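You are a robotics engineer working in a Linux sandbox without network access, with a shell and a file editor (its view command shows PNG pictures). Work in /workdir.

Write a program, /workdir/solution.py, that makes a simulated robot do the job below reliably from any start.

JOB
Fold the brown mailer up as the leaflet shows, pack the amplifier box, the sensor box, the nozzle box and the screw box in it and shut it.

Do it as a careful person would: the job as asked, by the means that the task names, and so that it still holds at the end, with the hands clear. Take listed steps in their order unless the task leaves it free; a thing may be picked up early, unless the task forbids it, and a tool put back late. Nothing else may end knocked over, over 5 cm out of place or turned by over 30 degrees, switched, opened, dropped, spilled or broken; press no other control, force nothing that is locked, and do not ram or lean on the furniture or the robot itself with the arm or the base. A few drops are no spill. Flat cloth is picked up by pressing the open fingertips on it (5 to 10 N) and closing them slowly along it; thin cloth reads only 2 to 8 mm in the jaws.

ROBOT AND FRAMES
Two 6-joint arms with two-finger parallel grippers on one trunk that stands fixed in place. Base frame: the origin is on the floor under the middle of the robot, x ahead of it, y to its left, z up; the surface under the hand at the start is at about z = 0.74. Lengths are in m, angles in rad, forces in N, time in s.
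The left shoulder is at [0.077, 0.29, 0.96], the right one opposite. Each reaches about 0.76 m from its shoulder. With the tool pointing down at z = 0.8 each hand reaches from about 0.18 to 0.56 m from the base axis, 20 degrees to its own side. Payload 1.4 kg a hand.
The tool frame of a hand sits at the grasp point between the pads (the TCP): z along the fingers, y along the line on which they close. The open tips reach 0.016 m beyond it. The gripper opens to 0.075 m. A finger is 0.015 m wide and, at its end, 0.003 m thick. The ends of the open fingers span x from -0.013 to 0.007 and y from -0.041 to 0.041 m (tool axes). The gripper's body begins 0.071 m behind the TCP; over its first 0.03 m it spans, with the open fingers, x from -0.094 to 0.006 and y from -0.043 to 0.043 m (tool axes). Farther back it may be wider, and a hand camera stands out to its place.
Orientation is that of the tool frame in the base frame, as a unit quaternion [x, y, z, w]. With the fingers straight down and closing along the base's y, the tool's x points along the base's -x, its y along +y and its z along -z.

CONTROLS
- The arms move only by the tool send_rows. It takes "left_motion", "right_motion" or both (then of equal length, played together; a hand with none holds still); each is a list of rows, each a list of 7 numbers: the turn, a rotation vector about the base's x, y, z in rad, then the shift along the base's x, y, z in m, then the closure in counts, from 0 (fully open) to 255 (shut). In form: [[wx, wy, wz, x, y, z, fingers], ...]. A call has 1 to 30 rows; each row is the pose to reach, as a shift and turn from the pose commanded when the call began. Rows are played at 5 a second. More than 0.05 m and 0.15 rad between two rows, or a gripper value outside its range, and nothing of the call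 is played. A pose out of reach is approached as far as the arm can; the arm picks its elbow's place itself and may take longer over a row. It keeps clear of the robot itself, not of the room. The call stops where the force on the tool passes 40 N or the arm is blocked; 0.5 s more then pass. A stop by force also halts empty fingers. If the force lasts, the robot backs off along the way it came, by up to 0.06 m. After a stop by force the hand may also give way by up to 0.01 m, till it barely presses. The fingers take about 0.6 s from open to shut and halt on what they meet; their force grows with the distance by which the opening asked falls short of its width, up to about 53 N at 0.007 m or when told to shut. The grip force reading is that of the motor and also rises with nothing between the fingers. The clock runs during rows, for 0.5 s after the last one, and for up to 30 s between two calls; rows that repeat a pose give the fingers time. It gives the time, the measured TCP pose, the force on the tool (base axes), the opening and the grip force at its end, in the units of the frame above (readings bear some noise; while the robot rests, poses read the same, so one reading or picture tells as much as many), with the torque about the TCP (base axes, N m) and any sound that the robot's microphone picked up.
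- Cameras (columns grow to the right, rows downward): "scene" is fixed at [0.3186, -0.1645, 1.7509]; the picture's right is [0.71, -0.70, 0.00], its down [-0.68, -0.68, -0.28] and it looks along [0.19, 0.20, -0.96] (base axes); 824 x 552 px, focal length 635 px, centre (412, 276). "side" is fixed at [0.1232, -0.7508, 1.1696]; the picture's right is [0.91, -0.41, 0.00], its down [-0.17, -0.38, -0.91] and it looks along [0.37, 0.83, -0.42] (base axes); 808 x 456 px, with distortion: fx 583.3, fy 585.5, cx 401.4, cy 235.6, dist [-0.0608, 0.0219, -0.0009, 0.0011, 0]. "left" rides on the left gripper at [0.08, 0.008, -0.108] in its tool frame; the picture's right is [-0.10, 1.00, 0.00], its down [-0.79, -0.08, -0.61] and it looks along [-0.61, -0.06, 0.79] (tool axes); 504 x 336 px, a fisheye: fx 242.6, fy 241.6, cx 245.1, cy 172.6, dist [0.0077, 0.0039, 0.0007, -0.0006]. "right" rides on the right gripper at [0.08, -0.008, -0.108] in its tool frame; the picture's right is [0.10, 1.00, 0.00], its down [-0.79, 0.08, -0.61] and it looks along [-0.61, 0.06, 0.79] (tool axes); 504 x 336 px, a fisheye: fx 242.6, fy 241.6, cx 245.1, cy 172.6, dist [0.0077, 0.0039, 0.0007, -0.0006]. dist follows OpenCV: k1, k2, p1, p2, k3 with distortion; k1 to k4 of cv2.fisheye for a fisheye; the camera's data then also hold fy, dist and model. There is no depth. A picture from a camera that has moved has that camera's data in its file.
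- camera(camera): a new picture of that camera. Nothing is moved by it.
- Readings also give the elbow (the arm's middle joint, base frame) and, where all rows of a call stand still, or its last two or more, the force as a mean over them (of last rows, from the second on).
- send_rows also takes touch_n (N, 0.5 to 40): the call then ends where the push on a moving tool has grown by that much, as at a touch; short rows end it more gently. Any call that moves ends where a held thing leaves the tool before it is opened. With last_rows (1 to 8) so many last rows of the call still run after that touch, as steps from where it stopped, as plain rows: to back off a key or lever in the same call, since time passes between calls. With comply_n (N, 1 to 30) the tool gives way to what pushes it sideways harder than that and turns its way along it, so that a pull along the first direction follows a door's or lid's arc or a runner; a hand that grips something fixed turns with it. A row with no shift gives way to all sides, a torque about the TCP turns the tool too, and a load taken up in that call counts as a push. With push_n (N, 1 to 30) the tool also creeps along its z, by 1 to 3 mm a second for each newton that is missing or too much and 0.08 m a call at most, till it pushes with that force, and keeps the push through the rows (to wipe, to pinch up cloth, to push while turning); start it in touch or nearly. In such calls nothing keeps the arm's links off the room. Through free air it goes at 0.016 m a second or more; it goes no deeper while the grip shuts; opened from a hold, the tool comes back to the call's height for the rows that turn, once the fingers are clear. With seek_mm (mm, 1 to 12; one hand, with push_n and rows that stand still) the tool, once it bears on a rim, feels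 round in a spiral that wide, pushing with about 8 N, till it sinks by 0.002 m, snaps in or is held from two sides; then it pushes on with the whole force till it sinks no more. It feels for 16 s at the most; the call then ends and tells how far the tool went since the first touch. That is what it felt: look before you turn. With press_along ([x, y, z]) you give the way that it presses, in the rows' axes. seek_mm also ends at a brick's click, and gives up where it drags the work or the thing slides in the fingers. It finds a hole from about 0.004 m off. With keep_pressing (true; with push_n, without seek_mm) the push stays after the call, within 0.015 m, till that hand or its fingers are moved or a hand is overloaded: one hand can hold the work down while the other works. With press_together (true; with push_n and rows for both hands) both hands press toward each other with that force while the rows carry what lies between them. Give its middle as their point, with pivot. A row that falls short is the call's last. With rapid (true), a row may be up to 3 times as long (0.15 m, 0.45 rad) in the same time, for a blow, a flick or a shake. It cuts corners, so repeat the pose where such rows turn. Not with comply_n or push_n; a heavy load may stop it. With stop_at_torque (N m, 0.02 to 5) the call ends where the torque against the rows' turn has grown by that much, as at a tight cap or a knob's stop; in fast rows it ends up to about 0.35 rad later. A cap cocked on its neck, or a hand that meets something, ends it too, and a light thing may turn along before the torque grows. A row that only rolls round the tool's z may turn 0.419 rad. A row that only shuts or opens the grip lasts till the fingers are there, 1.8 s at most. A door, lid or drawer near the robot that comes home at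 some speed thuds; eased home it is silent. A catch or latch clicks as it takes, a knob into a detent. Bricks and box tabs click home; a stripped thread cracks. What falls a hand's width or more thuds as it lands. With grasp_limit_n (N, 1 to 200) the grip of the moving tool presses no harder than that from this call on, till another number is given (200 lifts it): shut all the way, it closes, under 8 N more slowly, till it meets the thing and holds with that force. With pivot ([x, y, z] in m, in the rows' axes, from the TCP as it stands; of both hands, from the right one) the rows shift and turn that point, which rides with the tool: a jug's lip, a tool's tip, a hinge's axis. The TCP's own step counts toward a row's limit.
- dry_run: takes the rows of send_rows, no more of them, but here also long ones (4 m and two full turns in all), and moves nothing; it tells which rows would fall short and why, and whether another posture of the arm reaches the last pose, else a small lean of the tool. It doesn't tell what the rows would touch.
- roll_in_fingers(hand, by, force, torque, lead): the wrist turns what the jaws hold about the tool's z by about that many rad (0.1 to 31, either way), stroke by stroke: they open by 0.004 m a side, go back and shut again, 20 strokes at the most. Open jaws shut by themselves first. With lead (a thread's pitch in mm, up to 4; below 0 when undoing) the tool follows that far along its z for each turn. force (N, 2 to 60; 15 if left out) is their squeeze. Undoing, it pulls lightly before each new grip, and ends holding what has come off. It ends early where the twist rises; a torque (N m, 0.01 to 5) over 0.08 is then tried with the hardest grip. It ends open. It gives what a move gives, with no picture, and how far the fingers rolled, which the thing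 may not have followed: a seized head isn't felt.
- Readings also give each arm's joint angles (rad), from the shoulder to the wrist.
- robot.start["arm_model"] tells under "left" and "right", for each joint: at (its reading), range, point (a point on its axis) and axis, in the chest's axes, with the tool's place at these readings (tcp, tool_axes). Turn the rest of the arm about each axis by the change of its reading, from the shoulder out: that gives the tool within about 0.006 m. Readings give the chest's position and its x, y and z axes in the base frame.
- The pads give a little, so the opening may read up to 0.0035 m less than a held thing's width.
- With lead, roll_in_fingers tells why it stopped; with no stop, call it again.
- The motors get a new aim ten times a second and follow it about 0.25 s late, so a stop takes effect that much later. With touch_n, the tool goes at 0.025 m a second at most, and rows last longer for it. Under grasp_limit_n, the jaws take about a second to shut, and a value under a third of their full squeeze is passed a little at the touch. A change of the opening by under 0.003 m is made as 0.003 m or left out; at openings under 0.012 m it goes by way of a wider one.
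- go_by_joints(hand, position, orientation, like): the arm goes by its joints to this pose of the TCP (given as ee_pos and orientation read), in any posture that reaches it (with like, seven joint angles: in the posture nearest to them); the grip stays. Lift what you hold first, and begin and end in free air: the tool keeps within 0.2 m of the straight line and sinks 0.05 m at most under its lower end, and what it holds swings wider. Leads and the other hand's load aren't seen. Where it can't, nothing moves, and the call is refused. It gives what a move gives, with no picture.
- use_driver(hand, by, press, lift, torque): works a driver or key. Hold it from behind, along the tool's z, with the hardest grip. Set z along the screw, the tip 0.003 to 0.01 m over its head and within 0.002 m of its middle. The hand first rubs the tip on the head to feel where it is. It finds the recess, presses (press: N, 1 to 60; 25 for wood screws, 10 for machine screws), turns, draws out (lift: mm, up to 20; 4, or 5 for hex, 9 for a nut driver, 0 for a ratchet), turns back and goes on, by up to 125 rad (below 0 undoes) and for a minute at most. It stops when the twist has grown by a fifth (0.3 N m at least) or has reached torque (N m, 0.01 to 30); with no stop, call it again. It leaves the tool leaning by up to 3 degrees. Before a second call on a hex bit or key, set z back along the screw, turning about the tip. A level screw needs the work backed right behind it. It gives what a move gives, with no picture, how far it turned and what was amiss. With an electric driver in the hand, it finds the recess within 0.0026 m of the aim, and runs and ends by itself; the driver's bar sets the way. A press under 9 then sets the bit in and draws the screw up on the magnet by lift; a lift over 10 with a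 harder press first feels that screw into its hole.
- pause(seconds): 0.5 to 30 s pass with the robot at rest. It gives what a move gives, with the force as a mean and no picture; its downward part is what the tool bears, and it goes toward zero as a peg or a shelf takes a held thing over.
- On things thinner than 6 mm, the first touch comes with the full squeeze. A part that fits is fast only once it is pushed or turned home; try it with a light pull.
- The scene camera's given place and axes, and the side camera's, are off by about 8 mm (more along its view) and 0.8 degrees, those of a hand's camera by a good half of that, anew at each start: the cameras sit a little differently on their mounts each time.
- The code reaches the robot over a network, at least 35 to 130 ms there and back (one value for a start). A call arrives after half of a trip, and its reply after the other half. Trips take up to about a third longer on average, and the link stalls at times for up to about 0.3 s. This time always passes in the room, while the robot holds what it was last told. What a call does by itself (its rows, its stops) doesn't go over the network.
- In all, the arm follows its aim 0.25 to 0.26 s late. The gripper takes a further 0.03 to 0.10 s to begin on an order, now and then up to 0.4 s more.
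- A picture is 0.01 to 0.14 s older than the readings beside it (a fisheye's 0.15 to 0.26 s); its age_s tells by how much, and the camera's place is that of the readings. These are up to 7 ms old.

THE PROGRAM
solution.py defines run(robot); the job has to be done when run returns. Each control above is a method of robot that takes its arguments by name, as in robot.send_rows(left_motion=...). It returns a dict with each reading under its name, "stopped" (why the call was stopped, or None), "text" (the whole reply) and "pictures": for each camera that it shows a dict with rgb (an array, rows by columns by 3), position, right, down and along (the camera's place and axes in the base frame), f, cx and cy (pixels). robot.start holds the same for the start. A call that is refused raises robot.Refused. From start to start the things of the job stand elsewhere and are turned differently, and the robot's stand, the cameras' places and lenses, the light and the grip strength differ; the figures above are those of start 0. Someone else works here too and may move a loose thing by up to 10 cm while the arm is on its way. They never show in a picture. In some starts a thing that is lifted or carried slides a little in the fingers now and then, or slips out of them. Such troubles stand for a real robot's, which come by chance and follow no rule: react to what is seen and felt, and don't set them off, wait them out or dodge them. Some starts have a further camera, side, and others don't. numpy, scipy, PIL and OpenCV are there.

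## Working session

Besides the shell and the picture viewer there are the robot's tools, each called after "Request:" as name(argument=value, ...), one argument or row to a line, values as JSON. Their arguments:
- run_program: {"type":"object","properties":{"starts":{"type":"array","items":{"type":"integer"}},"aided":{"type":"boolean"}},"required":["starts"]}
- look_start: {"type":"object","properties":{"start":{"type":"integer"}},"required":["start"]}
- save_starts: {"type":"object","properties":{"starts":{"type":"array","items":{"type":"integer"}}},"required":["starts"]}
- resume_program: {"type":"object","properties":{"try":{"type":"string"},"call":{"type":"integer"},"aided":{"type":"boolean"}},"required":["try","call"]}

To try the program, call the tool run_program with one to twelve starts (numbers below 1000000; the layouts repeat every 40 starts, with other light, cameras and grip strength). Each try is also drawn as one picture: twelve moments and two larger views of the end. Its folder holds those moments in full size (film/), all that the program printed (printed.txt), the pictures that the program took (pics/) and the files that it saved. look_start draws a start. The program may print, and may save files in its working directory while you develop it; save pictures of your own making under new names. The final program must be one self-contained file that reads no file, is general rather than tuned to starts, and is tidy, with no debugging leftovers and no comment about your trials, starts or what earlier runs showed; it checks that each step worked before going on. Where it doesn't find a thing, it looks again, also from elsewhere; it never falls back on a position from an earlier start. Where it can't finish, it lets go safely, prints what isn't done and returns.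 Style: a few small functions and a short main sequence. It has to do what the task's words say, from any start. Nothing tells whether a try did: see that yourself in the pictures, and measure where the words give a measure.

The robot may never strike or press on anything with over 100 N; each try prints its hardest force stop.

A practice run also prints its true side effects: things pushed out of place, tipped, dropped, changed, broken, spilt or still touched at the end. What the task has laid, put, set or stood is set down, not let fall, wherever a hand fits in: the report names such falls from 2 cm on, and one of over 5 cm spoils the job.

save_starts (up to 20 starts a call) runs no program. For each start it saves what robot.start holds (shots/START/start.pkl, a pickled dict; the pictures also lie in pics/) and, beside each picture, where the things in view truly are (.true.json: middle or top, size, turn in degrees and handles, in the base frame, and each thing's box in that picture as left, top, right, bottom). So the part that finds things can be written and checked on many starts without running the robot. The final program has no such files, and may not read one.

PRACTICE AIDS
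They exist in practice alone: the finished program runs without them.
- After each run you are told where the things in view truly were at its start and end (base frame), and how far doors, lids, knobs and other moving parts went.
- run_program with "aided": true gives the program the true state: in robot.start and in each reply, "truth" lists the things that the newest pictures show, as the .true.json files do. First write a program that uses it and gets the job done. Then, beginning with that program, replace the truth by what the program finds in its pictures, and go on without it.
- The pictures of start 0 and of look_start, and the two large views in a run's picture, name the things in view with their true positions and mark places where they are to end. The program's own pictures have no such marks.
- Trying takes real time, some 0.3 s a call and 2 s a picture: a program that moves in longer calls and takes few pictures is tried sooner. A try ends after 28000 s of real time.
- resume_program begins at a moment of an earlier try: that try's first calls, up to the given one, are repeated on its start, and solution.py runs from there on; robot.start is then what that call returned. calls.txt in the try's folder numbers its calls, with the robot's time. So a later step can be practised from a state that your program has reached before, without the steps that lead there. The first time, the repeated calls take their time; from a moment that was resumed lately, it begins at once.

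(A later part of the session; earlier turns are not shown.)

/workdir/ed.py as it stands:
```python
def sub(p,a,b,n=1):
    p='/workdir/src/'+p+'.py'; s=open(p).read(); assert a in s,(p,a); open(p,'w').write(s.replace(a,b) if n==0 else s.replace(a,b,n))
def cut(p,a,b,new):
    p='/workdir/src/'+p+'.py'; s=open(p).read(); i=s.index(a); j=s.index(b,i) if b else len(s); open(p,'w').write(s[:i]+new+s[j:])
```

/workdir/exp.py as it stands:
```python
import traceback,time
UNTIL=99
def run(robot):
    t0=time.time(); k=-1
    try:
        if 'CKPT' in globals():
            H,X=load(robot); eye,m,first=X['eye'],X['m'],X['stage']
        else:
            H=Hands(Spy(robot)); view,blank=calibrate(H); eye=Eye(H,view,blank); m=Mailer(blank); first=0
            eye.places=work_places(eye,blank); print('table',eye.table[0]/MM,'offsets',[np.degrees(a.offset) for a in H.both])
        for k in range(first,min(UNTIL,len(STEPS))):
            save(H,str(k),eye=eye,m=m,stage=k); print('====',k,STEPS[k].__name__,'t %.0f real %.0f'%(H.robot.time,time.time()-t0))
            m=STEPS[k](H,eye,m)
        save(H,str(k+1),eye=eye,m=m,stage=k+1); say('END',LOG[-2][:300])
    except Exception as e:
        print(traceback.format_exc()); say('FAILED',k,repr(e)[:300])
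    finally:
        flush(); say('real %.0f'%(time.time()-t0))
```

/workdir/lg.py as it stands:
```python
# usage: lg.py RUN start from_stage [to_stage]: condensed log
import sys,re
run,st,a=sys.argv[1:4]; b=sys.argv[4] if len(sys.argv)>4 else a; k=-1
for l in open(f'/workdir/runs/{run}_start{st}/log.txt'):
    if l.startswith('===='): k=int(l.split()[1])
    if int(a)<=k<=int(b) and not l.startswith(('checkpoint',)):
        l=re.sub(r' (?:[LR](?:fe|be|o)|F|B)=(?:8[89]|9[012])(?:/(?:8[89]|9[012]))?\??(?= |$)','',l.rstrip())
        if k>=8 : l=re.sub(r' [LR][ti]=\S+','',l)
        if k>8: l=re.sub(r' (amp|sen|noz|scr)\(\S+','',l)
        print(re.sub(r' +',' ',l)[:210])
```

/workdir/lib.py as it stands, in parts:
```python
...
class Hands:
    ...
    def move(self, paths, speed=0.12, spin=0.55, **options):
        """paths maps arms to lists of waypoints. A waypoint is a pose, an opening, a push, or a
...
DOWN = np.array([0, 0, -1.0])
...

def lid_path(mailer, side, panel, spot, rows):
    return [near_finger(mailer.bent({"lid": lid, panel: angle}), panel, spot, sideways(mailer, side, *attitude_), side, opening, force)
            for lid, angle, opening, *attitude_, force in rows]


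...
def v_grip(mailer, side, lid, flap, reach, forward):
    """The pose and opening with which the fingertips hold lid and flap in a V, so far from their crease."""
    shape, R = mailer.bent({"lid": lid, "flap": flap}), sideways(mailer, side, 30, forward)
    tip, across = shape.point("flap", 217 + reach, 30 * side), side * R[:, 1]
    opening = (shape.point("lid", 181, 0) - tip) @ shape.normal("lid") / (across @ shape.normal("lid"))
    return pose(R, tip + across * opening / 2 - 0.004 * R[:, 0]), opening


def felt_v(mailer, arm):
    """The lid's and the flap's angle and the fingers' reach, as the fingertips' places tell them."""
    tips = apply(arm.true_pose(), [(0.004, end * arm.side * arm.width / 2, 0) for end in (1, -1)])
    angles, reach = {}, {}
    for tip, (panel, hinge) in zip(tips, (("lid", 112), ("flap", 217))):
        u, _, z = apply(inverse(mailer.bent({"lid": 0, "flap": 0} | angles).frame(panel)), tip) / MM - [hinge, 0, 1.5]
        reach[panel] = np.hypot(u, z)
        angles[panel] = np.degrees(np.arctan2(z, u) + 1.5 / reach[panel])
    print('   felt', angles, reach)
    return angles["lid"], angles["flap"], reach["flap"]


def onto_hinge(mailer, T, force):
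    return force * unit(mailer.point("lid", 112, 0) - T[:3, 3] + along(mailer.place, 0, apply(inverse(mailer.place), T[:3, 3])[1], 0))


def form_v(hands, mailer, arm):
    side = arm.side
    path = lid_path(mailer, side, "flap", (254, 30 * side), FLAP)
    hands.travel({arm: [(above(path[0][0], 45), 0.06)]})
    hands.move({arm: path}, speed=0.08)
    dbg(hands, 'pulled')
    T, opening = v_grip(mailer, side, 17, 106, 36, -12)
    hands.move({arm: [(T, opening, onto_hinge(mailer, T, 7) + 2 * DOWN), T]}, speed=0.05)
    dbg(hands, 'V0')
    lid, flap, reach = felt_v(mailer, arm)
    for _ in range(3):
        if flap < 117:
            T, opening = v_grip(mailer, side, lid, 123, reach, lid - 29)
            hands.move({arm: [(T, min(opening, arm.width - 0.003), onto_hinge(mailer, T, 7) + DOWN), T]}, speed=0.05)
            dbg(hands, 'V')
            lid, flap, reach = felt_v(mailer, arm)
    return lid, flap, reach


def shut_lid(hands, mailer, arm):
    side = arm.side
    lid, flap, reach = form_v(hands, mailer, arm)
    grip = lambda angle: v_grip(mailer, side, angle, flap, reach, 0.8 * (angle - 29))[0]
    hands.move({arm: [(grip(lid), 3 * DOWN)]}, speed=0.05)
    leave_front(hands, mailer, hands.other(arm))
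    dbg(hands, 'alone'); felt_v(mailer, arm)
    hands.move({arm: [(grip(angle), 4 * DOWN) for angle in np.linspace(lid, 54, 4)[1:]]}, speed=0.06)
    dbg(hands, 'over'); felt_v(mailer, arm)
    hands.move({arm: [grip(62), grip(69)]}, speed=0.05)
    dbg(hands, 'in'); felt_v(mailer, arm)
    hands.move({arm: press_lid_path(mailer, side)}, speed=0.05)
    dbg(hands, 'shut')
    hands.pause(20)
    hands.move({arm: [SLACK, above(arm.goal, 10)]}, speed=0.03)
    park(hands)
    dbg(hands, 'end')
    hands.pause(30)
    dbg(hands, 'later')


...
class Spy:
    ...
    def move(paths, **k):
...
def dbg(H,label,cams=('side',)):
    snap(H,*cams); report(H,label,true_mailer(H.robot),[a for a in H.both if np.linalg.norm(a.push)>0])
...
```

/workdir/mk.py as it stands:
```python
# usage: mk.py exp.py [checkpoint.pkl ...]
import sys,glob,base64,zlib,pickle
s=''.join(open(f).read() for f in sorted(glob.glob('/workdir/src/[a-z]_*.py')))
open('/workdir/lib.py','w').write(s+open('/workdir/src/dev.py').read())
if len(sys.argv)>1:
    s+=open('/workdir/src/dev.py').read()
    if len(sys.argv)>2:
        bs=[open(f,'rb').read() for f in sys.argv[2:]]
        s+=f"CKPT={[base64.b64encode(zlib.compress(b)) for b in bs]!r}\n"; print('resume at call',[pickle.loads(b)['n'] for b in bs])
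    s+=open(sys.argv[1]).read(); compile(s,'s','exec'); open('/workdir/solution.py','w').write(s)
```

View /workdir/v/m.png

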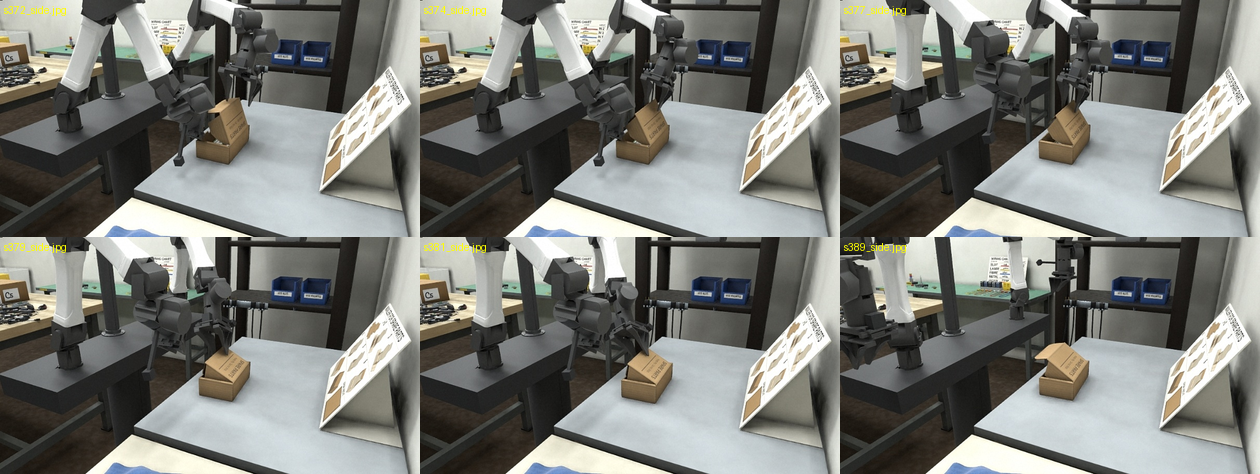

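```bash
cd /workdir && ls runs | tail -22 | tr '\n' ' '; for r in 081 082 083; do echo "-- $r"; cat runs/${r}_start8/printed.txt 2>/dev/null | grep -v '^ *\(left\|right\) tip' | tail -14 | cut -c1-230; done; grep -c click runs/082_start8/printed.txt
```

```text
085_start6 085_start8 086_start0 087_start0 087_start2 087_start3 087_start5 087_start7 087_start9 088_start6 089_start6 090_start6 091_start0 091_start10 091_start11 091_start2 091_start3 091_start4 091_start6 091_start9 092_start3 093_start6 -- 081
[273] wrenched: Lfe=90? Lt=80 Li=99 Lo=90 F=90 Lbe=90? B=90? Rfe=90? Ri=86 Rt=93 Ro=90 lid=-20 Rbe=90? Rw=111 | ([0.42, -0.009, 0.741], -10.0, 0)
[275] bent: Lfe=90? Lt=80 Li=99 Lo=90 F=90 Lbe=90? B=90 Rfe=90? Ri=86? Rt=93 Ro=90 lid=-20 Rbe=90? Rw=56 | ([0.42, -0.009, 0.742], -10.0, 0)
[278] wp3: Lfe=90? Lt=80 Li=99 Lo=90 F=90 Lbe=90? B=90? Rfe=90? Ri=86 Rt=93 Ro=90 lid=-21 Rbe=90? Rw=91 | ([0.42, -0.009, 0.742], -10.0, 0)
[280] wp4: Lfe=90? Lt=80 Li=99 Lo=90 F=90 Lbe=90? B=90? Rfe=90? Ri=86 Rt=93 Ro=90 lid=-23 Rbe=90? Rw=105 | ([0.422, -0.008, 0.742], -9.0, 0)
[282] wp5: Lfe=90? Lt=80 Li=99 Lo=90 F=90 Lbe=90? B=90? Rfe=90? Ri=86 Rt=93 Ro=90 lid=-25 Rbe=90? Rw=111 | ([0.422, -0.008, 0.742], -9.0, 0)
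[284] wp7: Lfe=90? Lt=80 Li=99 Lo=90 F=90 Lbe=90? B=90? Rfe=90? Ri=87 Rt=93 Ro=90 lid=-16 Rbe=90? Rw=172 | ([0.424, -0.006, 0.741], -8.0, 0)
[285] flat: Lfe=90? Lt=80 Li=99 Lo=90 F=90 Lbe=90? B=90? Rfe=90? Ri=87 Rt=93 Ro=90 lid=-16 Rbe=90? Rw=172 | ([0.424, -0.006, 0.741], -8.0, 0)
[287] wing R: Lfe=90? Lt=80 Li=99 Lo=90 F=90 Lbe=90? B=90 Rfe=90 Ri=87 Rt=93 Ro=90? lid=-22 Rbe=90? Rw=172? | ([0.423, -0.006, 0.741], -9.0, 0)
[295] wrenched: Lfe=90? Lt=80 Li=99 Lo=90? F=90 Lbe=90? B=90? Rfe=90 Lw=112 Ri=87 Rt=92 Ro=90 lid=-21 Rbe=90? Rw=91? | ([0.429, -0.009, 0.743], -11.0, 2)
  STOP 298 send_rows stopped in row 12 (left hand): the held thing left the tool; the commanded 
[300] flat: Lfe=90? Lt=80 Li=99? Lo=90? F=89 Lbe=90? B=91? Rfe=90 Lw=172 Ri=87 Rt=92 Ro=90 lid=-14 Rbe=90? Rw=91 | ([0.432, -0.013, 0.741], -13.0, 0)
[303] wing L: Lfe=90 Lt=80? Li=99 Lo=90? F=90 Lbe=90? B=91 Rfe=90 Lw=172? Ri=87 Rt=92 Ro=90 lid=-22 Rbe=90? Rw=91 | ([0.432, -0.013, 0.742], -13.0, 0)
checkpoint wings 303
-- 082
[322] wp6: Lfe=90? Lt=80 Li=99 Lo=90? F=89 Lbe=90? B=90? Rfe=90? Lw=89 Ri=88 Rt=92 Ro=90 lid=26 Rbe=90? Rw=91 flap=116 | ([0.434, -0.013, 0.741], -13.0, 0)
[324] wp7: Lfe=90? Lt=80 Li=99 Lo=90? F=89 Lbe=90? B=90? Rfe=90? Lw=89 Ri=88 Rt=92 Ro=90 lid=23 Rbe=90? Rw=91 flap=120 | ([0.434, -0.013, 0.741], -13.0, 0)
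[325] V: Lfe=90? Lt=80 Li=99 Lo=90? F=89 Lbe=90? B=90? Rfe=90? Lw=89 Ri=88 Rt=92 Ro=90 lid=23 Rbe=90? Rw=91 flap=120 | ([0.434, -0.013, 0.741], -13.0, 0)
[328] wp2: Lfe=90? Lt=80 Li=99 Lo=90 F=89 Lbe=90? B=91 Rfe=90? Lw=89 Ri=88? Rt=92 Ro=90? lid=39 Rbe=90? Rw=91 flap=124 | ([0.434, -0.013, 0.741], -13.0, 0)
[330] wp3: Lfe=90? Lt=80 Li=99 Lo=90 F=89 Lbe=90? B=91 Rfe=90? Lw=89 Ri=88? Rt=92 Ro=90? lid=54 Rbe=90? Rw=91 flap=126 | ([0.434, -0.013, 0.741], -13.0, 0)
[332] wp4: Lfe=90? Lt=80 Li=99 Lo=90 F=89 Lbe=90? B=91 Rfe=90? Lw=89 Ri=88? Rt=92 Ro=90? lid=62 Rbe=90? Rw=91 flap=126 | ([0.439, -0.013, 0.741], -13.0, 0)
[334] wp5: Lfe=90? Lt=80 Li=99 Lo=90 F=89 Lbe=90? B=91 Rfe=90? Lw=89 Ri=88? Rt=92 Ro=90? lid=69 Rbe=90? Rw=91 flap=125 | ([0.443, -0.014, 0.741], -13.0, 0)
[335] in: Lfe=90? Lt=80 Li=99 Lo=90 F=89 Lbe=90? B=91 Rfe=90? Lw=89 Ri=88? Rt=92 Ro=90? lid=69 Rbe=90? Rw=91 flap=125 | ([0.443, -0.014, 0.741], -13.0, 0)
[337] wp2: Lfe=90? Lt=80 Li=99 Lo=90 F=89 Lbe=90? B=91 Rfe=90? Lw=89 Ri=88? Rt=92 Ro=90? lid=82 Rbe=90? Rw=91 flap=97 | ([0.426, -0.007, 0.741], -9.0, 0)
[339] wp3: Lfe=90? Lt=80 Li=99 Lo=90 F=89 Lbe=90? B=91 Rfe=90? Lw=89 Ri=88? Rt=92 Ro=90? lid=88 Rbe=90? Rw=91 flap=91 | ([0.426, -0.007, 0.741], -9.0, 0)
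[341] wp4: Lfe=90? Lt=80 Li=99 Lo=90 F=89 Lbe=90? B=91 Rfe=90? Lw=89 Ri=88? Rt=92 Ro=90? lid=91 Rbe=90? Rw=91 flap=88 | ([0.426, -0.007, 0.741], -9.0, 0)
[343] wp5: Lfe=90? Lt=80 Li=99 Lo=90 F=89 Lbe=90? B=91 Rfe=90? Lw=89 Ri=88? Rt=92 Ro=90? lid=91 Rbe=90? Rw=91 flap=88 | ([0.426, -0.007, 0.741], -9.0, 0)
[344] shut: Lfe=90? Lt=80 Li=99 Lo=90 F=89 Lbe=90? B=91 Rfe=90? Lw=89 Ri=88? Rt=92 Ro=90? lid=91 Rbe=90? Rw=91 flap=88 | ([0.426, -0.007, 0.741], -9.0, 0)
[350] end: Lfe=90? Lt=80 Li=99 Lo=90 F=89? Lbe=90? B=91? Rfe=90? Lw=89 Ri=88 Rt=92 Ro=90 lid=92? Rbe=90? Rw=91 flap=88? | ([0.426, -0.007, 0.741], -9.0, 0)
-- 083
0
```

```bash
cd /workdir && cat src/a_math.py src/b_arm.py
```

```text
"""Fold a roll-end mailer with two arms, pack four small boxes in it and shut it.

Poses are 4x4 matrices. A hand's pose is that of the point between its fingertips.
The mailer's frame lies under the middle of its floor: u toward the lid, v to the left, z up.
"""
import re
from contextlib import suppress
from functools import lru_cache, reduce
from itertools import islice, product

import cv2
import numpy as np
from scipy.ndimage import map_coordinates
from scipy.optimize import least_squares
from scipy.spatial.transform import Rotation

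TABLE = 0.74
CARD = 0.003
TIP = 0.016
MM = 0.001
OPEN, SHUT = 0.075, 0.0
SIDES = {"left": 1, "right": -1}


class Failed(Exception):
    """A step could not be done."""


# ---------------------------------------------------------------- geometry

def unit(v):
    return np.asarray(v, float) / np.linalg.norm(v)


def turn(w):
    return cv2.Rodrigues(np.asarray(w, float))[0]


def turn_of(R):
    return Rotation.from_matrix(R).as_rotvec()


def pose(R=np.eye(3), p=(0, 0, 0)):
    T = np.eye(4)
    T[:3, :3], T[:3, 3] = R, p
    return T


def inverse(T):
    return pose(T[:3, :3].T, -T[:3, :3].T @ T[:3, 3])


def apply(T, points):
    return np.asarray(points, float) @ T[:3, :3].T + T[:3, 3]


def shifted(T, by):
    return pose(T[:3, :3], T[:3, 3] + by)


def flat(x, y, yaw):
    """The pose of a thing that lies on the table."""
    return pose(turn([0, 0, yaw]), [x, y, TABLE])


def yaw_of(T):
    return np.arctan2(T[1, 0], T[0, 0])


def wrap(angle, period=2 * np.pi):
    return (angle + period / 2) % period - period / 2


def about(point, axis, angle):
    R = turn(unit(axis) * angle)
    return pose(R, point - R @ np.asarray(point, float))


def between(A, B, t):
    R = turn(t * turn_of(B[:3, :3] @ A[:3, :3].T)) @ A[:3, :3]
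    return pose(R, A[:3, 3] + t * (B[:3, 3] - A[:3, 3]))


def gap(A, B):
    """Distance and angle between two poses."""
    return np.linalg.norm(B[:3, 3] - A[:3, 3]), np.linalg.norm(turn_of(B[:3, :3] @ A[:3, :3].T))


def square(R):
    u, _, v = np.linalg.svd(np.asarray(R, float))
    return u @ v


def attitude(yaw=0, lean=0, toward=0):
    """Fingers down with the camera on the robot's side, turned by yaw, then leant so that
    they point toward the given bearing. All in degrees."""
    yaw, lean, toward = np.radians([yaw, lean, toward])
    down = np.diag([-1.0, 1, -1])
    return turn(lean * np.array([np.sin(toward), -np.cos(toward), 0])) @ turn([0, 0, yaw]) @ down


# ---------------------------------------------------------------- arms

JOINTS = [0, 1, 3, 4, 5, 6]
ELBOW, LEAST_BEND = 2, 0.38
STIFFNESS = np.array([78.0, 75, 65, 11, 11, 10])
SLACK = np.zeros(3)
OUT_OF_REACH = "out of reach"
TO_TIP = pose(p=[0, 0, TIP])
FINGERTIPS, PALM = np.zeros(3), MM * np.array([6, 0, -87])
CUBE = np.array(list(product((-1, 1), repeat=3)))
HAND = [MM * np.array([(x, side * y, z) for x, y, z in corners for side in (1, -1)]) for corners in (
    [(-10, 45, 4), (10, 45, 4), (-105, 55, -65), (15, 55, -65), (-105, 55, -130), (15, 55, -130)],
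    [(0, 28, -105), (108, 28, -105), (0, 28, -165), (108, 28, -165)],
    [(x, 60, z) for x in (-125, 35) for z in (-120, -225)])]


class Arm:
    """One arm: its kinematics, what is known of its errors, and what it was last told."""

    def __init__(self, name, start):
        model, chest = start["arm_model"][name], np.array(start["chest position"])
        self.name, self.side = name, SIDES[name]
        self.home = np.array(model["at"])[JOINTS]
        self.limits = np.array(model["range"])[JOINTS]
        self.limits[ELBOW, 0] = LEAST_BEND
        self.points = np.array(model["point"])[JOINTS] + chest
        self.axes = np.array([unit(model["axis"][j]) for j in JOINTS])
        self.tool = pose(square(np.transpose(model["tool_axes"])), model["tcp"] + chest) @ TO_TIP
        self.offset, self.base = np.zeros(6), np.eye(4)
        self.friction = np.radians([0.2, 0.78, 0.45, 0.4, 0.45, 0.35])
        self.mount = self.lens = None
        self.lost, self.lapsed, self.bearing = True, False, FINGERTIPS
        self.read(start)
        self.opening = self.width
        self.rebase()

    def read(self, reply):
        n = self.name
        self.reading = pose(Rotation.from_quat(reply[n + "_orientation"]).as_matrix(),
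                            reply[n + "_ee_pos"]) @ TO_TIP
        self.joints = self.invert(self.reading, np.array(reply[n + "_joint angles"])[JOINTS], -np.inf, np.inf)[0]
        self.width = reply[n + "_gripper_width"]
        self.force = np.array(reply.get(n + "_mean force", reply[n + "_force"]))

    def rebase(self):
        """Take the place where the arm is for the one it was told to go to."""
        self.aim, self.lead, self.push = self.reading, np.zeros(6), SLACK
        self.goal_joints = self.joints + self.offset
        self.goal = self.true_pose()

    def state(self):
        return self.goal, self.opening, self.push

    def chain(self, q):
        """The tips' pose, and each joint's axis and a point on it."""
        R, t, axes, points = np.eye(3), np.zeros(3), [], []
        for axis, point, angle in zip(self.axes, self.points, q - self.home):
            axes.append(R @ axis)
            points.append(R @ point + t)
            r = turn(axis * angle)
            t, R = t + R @ (point - r @ point), R @ r
        return pose(R, t) @ self.tool, np.array(axes), np.array(points)

    def forward(self, q):
        return self.base @ self.chain(q)[0]

    def true_pose(self):
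        return self.forward(self.joints + self.offset)

    def solids(self):
        """Convex bodies that hold the arm as it stands."""
        tips, _, points = self.chain(self.joints + self.offset)
        joints = points[1:5, None] + 0.045 * CUBE
        links = [np.r_[a, b] for a, b in zip(joints, joints[1:])]
        return [apply(self.base, solid) for solid in links + [apply(tips, part) for part in HAND]]

    def solve(self, T, *seeds):
        """Joint angles for a true pose, and by how much they miss it."""
        low, high = (self.limits + self.offset[:, None] + [0.02, -0.02]).T
        best = None, np.inf
        for q in seeds or (self.goal_joints, self.home):
            if best[1] > MM:
                found = self.invert(inverse(self.base) @ T, q, low, high)
                best = found if found[1] < 0.8 * best[1] else best
        return best

    def invert(self, T, q, low, high):
        for _ in range(40):
            now, axes, points = self.chain(q)
            error = np.r_[T[:3, 3] - now[:3, 3], 0.1 * turn_of(T[:3, :3] @ now[:3, :3].T)]
            if np.linalg.norm(error) < 5e-5:
                break
            J = np.r_[np.cross(axes, now[:3, 3] - points).T, 0.1 * axes.T]
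            for _ in range(2):
                step = J.T @ np.linalg.solve(J @ J.T + 2e-5 * np.eye(6), error)
                J = J * ~(((q <= low) & (step < 0)) | ((q >= high) & (step > 0)))
            new = np.clip(q + step * min(1, 0.4 / (np.abs(step).max() + 1e-9)), low, high)
            if np.abs(new - q).max() < 1e-4:
                break
            q = new
        return q, np.linalg.norm(error)

    def order(self, q, push=SLACK):
        """The pose to command so that the soft joints come to q and the tips push as asked."""
        self.lead = np.clip(self.lead + 3 * (q - self.goal_joints), -self.friction, self.friction)
        self.goal_joints, self.push = q, push
        tips, axes, points = self.chain(q)
        told = q - self.offset + self.lead + np.cross(axes, apply(tips, self.bearing) - points) @ push / STIFFNESS
        return self.chain(np.clip(told, *(self.limits + [0.004, -0.004]).T))[0]


def row_between(start, T, opening):
    shift = (T @ inverse(TO_TIP))[:3, 3] - (start @ inverse(TO_TIP))[:3, 3]
    counts = np.clip(255 * (1 - opening / OPEN), 0, 255)
    return [*map(float, turn_of(T[:3, :3] @ start[:3, :3].T)), *map(float, shift), float(counts)]


class Hands:
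    """Moves both arms along paths of true poses."""

    def __init__(self, robot):
        self.robot = robot
        self.left, self.right = (Arm(name, robot.start) for name in SIDES)
        self.both = self.left, self.right
        self.heard = ""

    def other(self, arm):
        return self.right if arm is self.left else self.left

    def take(self, reply):
        for arm in self.both:
            arm.read(reply)
        self.heard += reply["text"]
        return reply

    def pause(self, seconds=0.5):
        self.take(self.robot.pause(seconds=seconds))

    def picture(self, name):
        return self.robot.camera(camera=name)["pictures"][name]

    def jump(self, arm, T):
        """Go to a pose by the joints; this also makes the commanded pose known."""
        q, _ = arm.solve(T)
        aim = arm.order(q)
        tcp = aim @ inverse(TO_TIP)
        like = np.insert(q - arm.offset, 2, 0)
        reply = self.take(self.robot.go_by_joints(
            hand=arm.name, position=tcp[:3, 3].tolist(), like=like.tolist(),
            orientation=Rotation.from_matrix(tcp[:3, :3]).as_quat().tolist()))
        arm.aim, arm.goal, arm.lost = aim, T, False
        return reply

    def travel(self, paths, speed=0.2, **options):
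        """Move briskly through free air, by the joints where the straight way is barred.
        An arm whose commanded pose was lost at a stop gets it anew."""
        ends = {arm: reduce(waypoint, path, arm.state()) for arm, path in paths.items()}
        stopped = self.move(paths, speed=speed, spin=0.7, **options)
        if stopped not in (None, OUT_OF_REACH):
            return stopped
        for arm, (T, _, _) in ends.items():
            if arm.lost or stopped:
                self.jump(arm, T)
        return stopped and self.move({arm: [end] for arm, end in ends.items()}, **options)

    def move(self, paths, speed=0.12, spin=0.55, **options):
        """paths maps arms to lists of waypoints. A waypoint is a pose, an opening, a push, or a
        tuple of such; what it leaves out stays. The arms pass their waypoints together.
        Returns why they were stopped, if they were."""
        steps = {arm: [] for arm in paths}
        last = {arm: arm.state() for arm in paths}
        for i in range(max(map(len, paths.values()))):
            ahead, count = {}, 1
            for arm, path in paths.items():
                ahead[arm] = waypoint(last[arm], path[i]) if i < len(path) else last[arm]
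                (A, a, f), (B, b, g) = last[arm], ahead[arm]
                distance, angle = gap(A, B)
                count = max(count, 5 * distance / speed, 5 * angle / spin, abs(b - a) / 0.02,
                            np.linalg.norm(g - f) / 4)
            count = int(np.ceil(count - 1e-6))
            for arm in paths:
                (A, a, f), (B, b, g) = last[arm], ahead[arm]
                steps[arm] += [(between(A, B, t), a + (b - a) * t, f + (g - f) * t)
                               for t in np.arange(1, count + 1) / count]
            last = ahead
        return self.play(steps, **options)

    def play(self, steps, carrying=False, **options):
        """Send the steps as rows. An idle arm that lost its push at a stop gets it back."""
        rows = [{arm: (arm.order(arm.solve(T)[0], push), opening) for arm, (T, opening, push) in zip(steps, step)}
                for step in zip(*steps.values())]
        for arm in steps:
            arm.goal, arm.lapsed = steps[arm][-1][0], False
        while rows:
            held = {arm: (arm.order(arm.goal_joints, arm.push), arm.opening) for arm in self.both if arm.lapsed}
            rows = [held | row for row in rows]
            rows = short_rows([{arm: (arm.aim, arm.opening) for arm in rows[0]}] + rows)
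            batch = rows[:30]
            reply = self.take(self.robot.send_rows(**options, **{
                arm.name + "_motion": [row_between(arm.aim, *row[arm]) for row in batch] for arm in batch[0]}))
            stopped = reply["stopped"] or (OUT_OF_REACH if OUT_OF_REACH in reply["text"] else None)
            row = re.search(r"row (\d+)", reply["stopped"] or reply["text"].partition(OUT_OF_REACH)[2])
            done = min(int(row[1]), len(batch)) if row else len(batch)
            for arm, (aim, opening) in batch[done - 1].items():
                arm.aim, arm.opening, arm.lapsed = aim, opening, False
            for arm in self.both:
                if reply["stopped"] or f"{arm.name} hand {OUT_OF_REACH}" in reply["text"]:
                    arm.aim, arm.lost, arm.lapsed = arm.reading, True, arm not in steps and arm.push.any()
            if stopped and (carrying or "left the tool" not in stopped):
                for arm in steps:
                    if arm.aim is arm.reading:
                        arm.rebase()
                return stopped
            rows = rows[done:] or rows[-1:] * bool(stopped)
        return None


def short_rows(rows):
    """The rows after the first, with more put in where the steps are too long."""
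    out = []
    for last, row in zip(rows, rows[1:]):
        parts = max(int(np.ceil(max(d / 0.042, a / 0.14, 1e-6))) for d, a in (gap(last[arm][0], row[arm][0]) for arm in row))
        out += [{arm: (between(last[arm][0], T, k / parts), opening) for arm, (T, opening) in row.items()}
                for k in range(1, parts + 1)]
    return out


def waypoint(last, item):
    state = list(last)
    for part in item if isinstance(item, tuple) else (item,):
        state[(1, 2, 0)[np.ndim(part)]] = part
    return tuple(state)
```

```bash
cd /workdir && python3 - <<'E'
from ed import *
cut('j_close','    lid, flap, reach = felt_v(mailer, arm)\n    for _ in range(3):','def shut_lid','''    felt_v(mailer, arm)
    T, opening = v_grip(mailer, side, 24, VEE, 36, -5)
    hands.move({arm: [(T, opening, onto_hinge(mailer, T, 6) + DOWN), T]}, speed=0.05)
    dbg(hands, 'V')
    return felt_v(mailer, arm)


''')
sub('j_close','def lid_path','VEE = 130\n\n\ndef lid_path')
sub('j_close',"dbg(hands, 'end')","dbg(hands, 'end', ('side','scene'))")
sub('j_close',"dbg(hands, 'later')","dbg(hands, 'later', ('side','scene'))")
E
python3 mk.py exp.py runs/091_start6/ck_10.pkl
```

```text
resume at call [364]
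```

Request:
resume_program(
  try="091_start6",
  call=363,
  aided=true,
)

```text
start 6: the program ran to its end; ended at 1088 s after 31 calls; force stops 0; side effects: none; picture: runs/094_start6/film.png
truly, at the start (base frame, m): brown mailer middle [0.489, 0.006, 0.741], turned 99.0 degrees; amplifier box middle [0.408, 0.4, 0.749], turned 81.0 degrees; brown mailer inside top [0.485, 0.005, 0.743], turned 99.0 degrees; sensor box middle [0.568, 0.329, 0.749], turned -23.0 degrees; nozzle box middle [0.413, -0.201, 0.749], turned -34.0 degrees; screw box middle [0.649, -0.242, 0.749], turned 148.0 degrees; blue t-shirt middle [0.528, -0.552, 0.73], its own corners (two of the hem, then the upper outer ends) [[0.605, -0.368, 0.722], [0.677, -0.443, 0.722], [0.504, -0.552, 0.733], [0.558, -0.568, 0.729]], the middle of its top edge [0.734, -0.665, 0.732], 29% lying open; brown mailer left lid wing middle [0.342, -0.122, 0.741], turned to 0.0 degrees (shut 90.0, open 0.0); brown mailer left back ear middle [0.426, -0.119, 0.741], turned to 0.0 degrees (shut 90.0, open 0.0); brown mailer left inner wall middle [0.518, -0.179, 0.741], turned to 0.0 degrees (shut 90.0, open 0.0); brown mailer left wall top middle [0.513, -0.147, 0.741], turned to 0.0 degrees (shut 90.0, open 0.0); brown mailer right inner wall middle [0.46, 0.19, 0.741], turned to 0.0 degrees (shut 90.0, open 0.0)
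truly, at the end (base frame, m): brown mailer middle [0.424, -0.009, 0.741], turned -85.0 degrees; sensor box middle [0.454, -0.006, 0.752], turned -87.0 degrees; nozzle box middle [0.434, -0.062, 0.752], turned 9.0 degrees; screw box middle [0.405, -0.017, 0.752], turned 95.0 degrees; spare lead plug middle [0.063, 0.898, 0.816], turned 0.0 degrees; spare lead coupler middle [0.288, 0.898, 0.807], turned 0.0 degrees; spare lead plug middle [0.103, 0.916, 0.816], turned 0.0 degrees; spare lead coupler middle [0.228, 0.916, 0.807], turned 0.0 degrees; blue t-shirt middle [0.528, -0.552, 0.73], its own corners (two of the hem, then the upper outer ends) [[0.605, -0.368, 0.722], [0.677, -0.443, 0.722], [0.504, -0.552, 0.733], [0.558, -0.568, 0.729]], the middle of its top edge [0.734, -0.665, 0.732], 29% lying open
truly, parts that move: brown mailer left lid wing turns from 90 (shut) to 0 (open) degrees: 0 at the start, 0 to 90.6 on the way, 90.5 at the end; brown mailer left back ear turns from 90 (shut) to 0 (open) degrees: 0 at the start, 0 to 0 on the way, 0 at the end; brown mailer left inner wall turns from 90 (shut) to 0 (open) degrees: 0 at the start, 0 to 92.5 on the way, 92.5 at the end; brown mailer left wall top turns from 90 (shut) to 0 (open) degrees: 0 at the start, 0 to 86.9 on the way, 86.8 at the end; brown mailer right inner wall turns from 90 (shut) to 0 (open) degrees: 0 at the start, 0 to 92 on the way, 92 at the end; brown mailer right wall top turns from 90 (shut) to 0 (open) degrees: 87.4 at the start, 87.2 to 87.4 on the way, 87.2 at the end; brown mailer right outer wall turns from 90 (shut) to 0 (open) degrees: 89.5 at the start, 89.5 to 89.5 on the way, 89.5 at the end; brown mailer right lid wing turns from 90 (shut) to 0 (open) degrees: 90.5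 at the start, 90.4 to 90.5 on the way, 90.4 at the end
END [395] SEE q0.98 [425.3  -7.7] 5.2 err [1.3 1.3] 0.2 F=90/89? B=91/91? lid=90/92? flap=90/88? Lfe=90/90? Rfe=90/90? Lbe=90/90? Rbe=90/90? Lw=90/90? Rw=90/90? Lo=90/90? Ro=90/90? Lt=90/87? Rt=90/87? Li=90/92? Ri=90/92? amp(6,55,12,-3,t0) sen(30,0,12,88,t0) noz(5,-54,12,4,t0) scr(-20,-6,12,-90,t0)
real 110
```

```bash
cd /workdir && python3 lg.py 094 6 10 | grep -v 'right tip' | sed 's/np.float64//g' | cut -c1-200
```

```text
==== 10 shut t 0 real 0
[369] wrenched: Lw=91 Rw=90 lid=-38 flap=101 | ([0.427, -0.012, 0.741], 0.0, 0)
 left tip [114.8 35.8 143.9] goal [110.6 34.8 144.6] F [0.1 1.5 5.7] w 2.0 g 55.1 rot 0.5
[373] pulled: Lw=91 Rw=90 lid=21 flap=89 | ([0.427, -0.011, 0.741], 0.0, 0)
 left tip [ 30. 35.1 146.2] goal [ 34.4 30.3 156.1] F [-7.4 3. 3.2] w 72.2 g 0.8 rot 2.1
[375] V0: Lw=91 Rw=90 lid=29 flap=112 | ([0.428, -0.011, 0.741], 0.0, 0)
 left tip [ 9.8 35.3 127.7] goal [ 11.8 26.7 139.2] F [-2.7 1. 5.1] w 42.1 g 2.2 rot 2.9
 felt {'lid': (21.67930843414035), 'flap': (117.14065684046142)} {'lid': (65.63330768808615), 'flap': (36.299689070948624)}
[377] V: Lw=91 Rw=90 lid=38 flap=126 | ([0.428, -0.011, 0.741], 0.0, 0)
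 left tip [ 1.3 35. 117.2] goal [ 10.1 26.7 124.2] F [ 1.4 -0.4 6.4] w 32.4 g 2.6 rot 3.4
 felt {'lid': (34.823554619242394), 'flap': (132.95721423838114)} {'lid': (64.33316004526019), 'flap': (29.214466536546595)}
[380] alone: Lw=90 Rw=90 lid=40 flap=123 | ([0.432, -0.012, 0.741], 3.0, 0)
 left tip [ -8.3 32.9 114.1] goal [ -3.9 27.9 120.6] F [ 3.9 -1.7 2.5] w 33.1 g 3.1 rot 1.8
 felt {'lid': (39.35187334964778), 'flap': (127.34669205861329)} {'lid': (68.11844245822637), 'flap': (30.6101045345252)}
[382] over: Lw=90 Rw=90 lid=56 flap=122 | ([0.432, -0.012, 0.741], 3.0, 0)
 left tip [-21.9 33. 94. ] goal [-19.9 28.6 98.8] F [ 3.1 -0.9 3.6] w 33.5 g 4.0 rot 1.4
 felt {'lid': (56.90148216219075), 'flap': (126.99454634783886)} {'lid': (67.5436764972315), 'flap': (30.159081104559405)}
[384] in: Lw=90 Rw=90 lid=72 flap=120 | ([0.432, -0.012, 0.741], 3.0, 0)
 left tip [-29.5 33.1 73.4] goal [-26.7 28.9 79.1] F [1.1 0.7 6.9] w 33.5 g 4.7 rot 1.3
 felt {'lid': (73.29752537811177), 'flap': (125.47712386731313)} {'lid': (67.7177874050346), 'flap': (27.53862408801221)}
[386] shut: Lw=90 Rw=90 lid=91 flap=88 | ([0.424, -0.009, 0.741], 5.0, 0)
 left tip [-43.4 36.2 57.4] goal [-38.8 31.3 61. ] F [ 3.2 -3. 14.8] w 58.5 g 0.1 rot 1.4
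[391] end: Lw=90? Rw=90? lid=92? flap=88? | ([0.424, -0.009, 0.741], 5.0, 0)
[394] later: Lw=90? Rw=90? lid=92? flap=88? | ([0.424, -0.009, 0.741], 5.0, 0)
[395] SEE q0.98 [425.3 -7.7] 5.2 err [1.3 1.3] 0.2 lid=90/92? flap=90/88? Lw=90/90? Rw=90/90?
```

```bash
cd /workdir && sed -i 's/^VEE = 130/VEE = 146/' src/j_close.py && python3 mk.py exp.py runs/091_start6/ck_10.pkl
```

```text
resume at call [364]
```

Request:
resume_program(
  try="091_start6",
  call=363,
  aided=true,
)

```text
start 6: the program ran to its end; ended at 1088 s after 31 calls; force stops 0; side effects: none; picture: runs/095_start6/film.png
truly, at the start (base frame, m): brown mailer middle [0.489, 0.006, 0.741], turned 99.0 degrees; amplifier box middle [0.408, 0.4, 0.749], turned 81.0 degrees; brown mailer inside top [0.485, 0.005, 0.743], turned 99.0 degrees; sensor box middle [0.568, 0.329, 0.749], turned -23.0 degrees; nozzle box middle [0.413, -0.201, 0.749], turned -34.0 degrees; screw box middle [0.649, -0.242, 0.749], turned 148.0 degrees; blue t-shirt middle [0.528, -0.552, 0.73], its own corners (two of the hem, then the upper outer ends) [[0.605, -0.368, 0.722], [0.677, -0.443, 0.722], [0.504, -0.552, 0.733], [0.558, -0.568, 0.729]], the middle of its top edge [0.734, -0.665, 0.732], 29% lying open; brown mailer left lid wing middle [0.342, -0.122, 0.741], turned to 0.0 degrees (shut 90.0, open 0.0); brown mailer left back ear middle [0.426, -0.119, 0.741], turned to 0.0 degrees (shut 90.0, open 0.0); brown mailer left inner wall middle [0.518, -0.179, 0.741], turned to 0.0 degrees (shut 90.0, open 0.0); brown mailer left wall top middle [0.513, -0.147, 0.741], turned to 0.0 degrees (shut 90.0, open 0.0); brown mailer right inner wall middle [0.46, 0.19, 0.741], turned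 to 0.0 degrees (shut 90.0, open 0.0)
truly, at the end (base frame, m): brown mailer middle [0.413, -0.012, 0.741], turned -86.0 degrees; sensor box middle [0.443, -0.011, 0.752], turned -89.0 degrees; nozzle box middle [0.422, -0.066, 0.752], turned 7.0 degrees; screw box middle [0.395, -0.02, 0.752], turned 94.0 degrees; spare lead plug middle [0.063, 0.898, 0.816], turned 0.0 degrees; spare lead coupler middle [0.288, 0.898, 0.807], turned 0.0 degrees; blue t-shirt middle [0.528, -0.552, 0.73], its own corners (two of the hem, then the upper outer ends) [[0.605, -0.368, 0.722], [0.677, -0.443, 0.722], [0.504, -0.552, 0.733], [0.558, -0.568, 0.729]], the middle of its top edge [0.734, -0.665, 0.732], 29% lying open; spare lead plug middle [0.103, 0.916, 0.816], turned 0.0 degrees; spare lead coupler middle [0.228, 0.916, 0.807], turned 0.0 degrees
truly, parts that move: brown mailer left lid wing turns from 90 (shut) to 0 (open) degrees: 0 at the start, 0 to 90.6 on the way, 90.5 at the end; brown mailer left back ear turns from 90 (shut) to 0 (open) degrees: 0 at the start, 0 to 0 on the way, 0 at the end; brown mailer left inner wall turns from 90 (shut) to 0 (open) degrees: 0 at the start, 0 to 92.5 on the way, 92.5 at the end; brown mailer left wall top turns from 90 (shut) to 0 (open) degrees: 0 at the start, 0 to 86.9 on the way, 86.7 at the end; brown mailer right inner wall turns from 90 (shut) to 0 (open) degrees: 0 at the start, 0 to 92.1 on the way, 92.1 at the end; brown mailer right wall top turns from 90 (shut) to 0 (open) degrees: 87.4 at the start, 87.2 to 87.4 on the way, 87.2 at the end; brown mailer right outer wall turns from 90 (shut) to 0 (open) degrees: 89.5 at the start, 89.5 to 89.5 on the way, 89.5 at the end; brown mailer right lid wing turns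 from 90 (shut) to 0 (open) degrees: 90.5 at the start, 90.4 to 90.5 on the way, 90.4 at the end
END [395] SEE q0.98 [414.1 -11.7] 3.7 err [1.1 0.3] -0.3 F=90/89? B=91/91? lid=90/91? flap=90/93? Lfe=90/90? Rfe=90/90? Lbe=90/90? Rbe=90/90? Lw=90/90? Rw=90/90? Lo=90/90? Ro=90/90? Lt=90/87? Rt=90/87? Li=90/92? Ri=90/92? amp(7,54,12,-4,t0) sen(30,-1,12,87,t0) noz(5,-54,12,3,t0) scr(-19,-7,12,-90,t0)
real 105
```

```bash
cd /workdir && python3 lg.py 095 6 10 | grep -v ' tip' | sed 's/np.float64//g' | cut -c1-160; python3 mont.py 2 600 250,100,560,330 runs/094_start6/s392_side.jpg runs/095_start6/s392_side.jpg 2>&1 | tail -1; ls runs/095_start6/*.jpg | tail -3; head -20 mont.py
```

```text
==== 10 shut t 0 real 0
[369] wrenched: Lw=91 Rw=90 lid=-40 flap=103 | ([0.427, -0.012, 0.741], 0.0, 0)
[373] pulled: Lw=91 Rw=90 lid=21 flap=90 | ([0.427, -0.012, 0.741], 0.0, 0)
[375] V0: Lw=91 Rw=90 lid=27 flap=120 | ([0.427, -0.012, 0.741], 0.0, 0)
 felt {'lid': (20.409541625990663), 'flap': (122.20935311779438)} {'lid': (62.6868314963979), 'flap': (39.192602767307974)}
[377] V: Lw=91 Rw=90 lid=17 flap=151 | ([0.427, -0.012, 0.741], 0.0, 0)
 felt {'lid': (16.209471979977636), 'flap': (152.06408147476506)} {'lid': (59.9374805195202), 'flap': (42.63721949854108)}
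[380] alone: Lw=91 Rw=90 lid=13 flap=152 | ([0.427, -0.012, 0.741], 0.0, 0)
 felt {'lid': (14.115484934325588), 'flap': (153.46106494808868)} {'lid': (55.498412100789295), 'flap': (44.91412852221076)}
[382] over: Lw=91 Rw=90 lid=45 flap=154 | ([0.427, -0.012, 0.741], 0.0, 0)
 felt {'lid': (47.70144171376081), 'flap': (154.23633451853163)} {'lid': (54.07339222630881), 'flap': (44.81089307058829)}
[384] in: Lw=90 Rw=90 lid=58 flap=154 | ([0.431, -0.014, 0.741], 1.0, 0)
 felt {'lid': (60.389380358255806), 'flap': (155.1426172673274)} {'lid': (51.44451077770817), 'flap': (47.09070169298917)}
[386] shut: Lw=90 Rw=90 lid=91 flap=94 | ([0.413, -0.012, 0.741], 4.0, 0)
[391] end: Lw=90? Rw=90? lid=91? flap=93? | ([0.413, -0.012, 0.741], 4.0, 0)
[394] later: Lw=90? Rw=90? lid=91? flap=93? | ([0.413, -0.012, 0.741], 4.0, 0)
[395] SEE q0.98 [414.1 -11.7] 3.7 err [1.1 0.3] -0.3 lid=90/91? flap=90/93? Lw=90/90? Rw=90/90?
runs/095_start6/s389_side.jpg
runs/095_start6/s392_scene.jpg
runs/095_start6/s392_side.jpg
import sys,glob
from PIL import Image, ImageDraw
def mont(files,out,cols=3,w=560,crop=None):
    ims=[Image.open(f).convert('RGB') for f in files]
    if crop: ims=[m.crop(crop) for m in ims]
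    h=max(int(m.height*w/m.width) for m in ims)
    W=Image.new('RGB',(cols*w,-(-len(ims)//cols)*h))
    for i,(m,f) in enumerate(zip(ims,files)):
        m=m.resize((w,int(m.height*w/m.width)),Image.LANCZOS); ImageDraw.Draw(m).text((4,4),f.split('/')[-1],fill=(255,255,0))
        W.paste(m,((i%cols)*w,(i//cols)*h))
    W.save(out)
if __name__=='__main__':
    cols=int(sys.argv[1]); w=int(sys.argv[2]); a=sys.argv[3:]; crop=None
    if ',' in a[0]: crop=tuple(map(int,a[0].split(','))); a=a[1:]
    mont(a,'/workdir/v/m.png',cols,w,crop)
```

```bash
cd /workdir && python3 mont.py 3 420 330,230,530,360 runs/094_start6/s392_side.jpg runs/095_start6/s392_side.jpg runs/093_start6/s389_side.jpg
```

```text
(no output)
```

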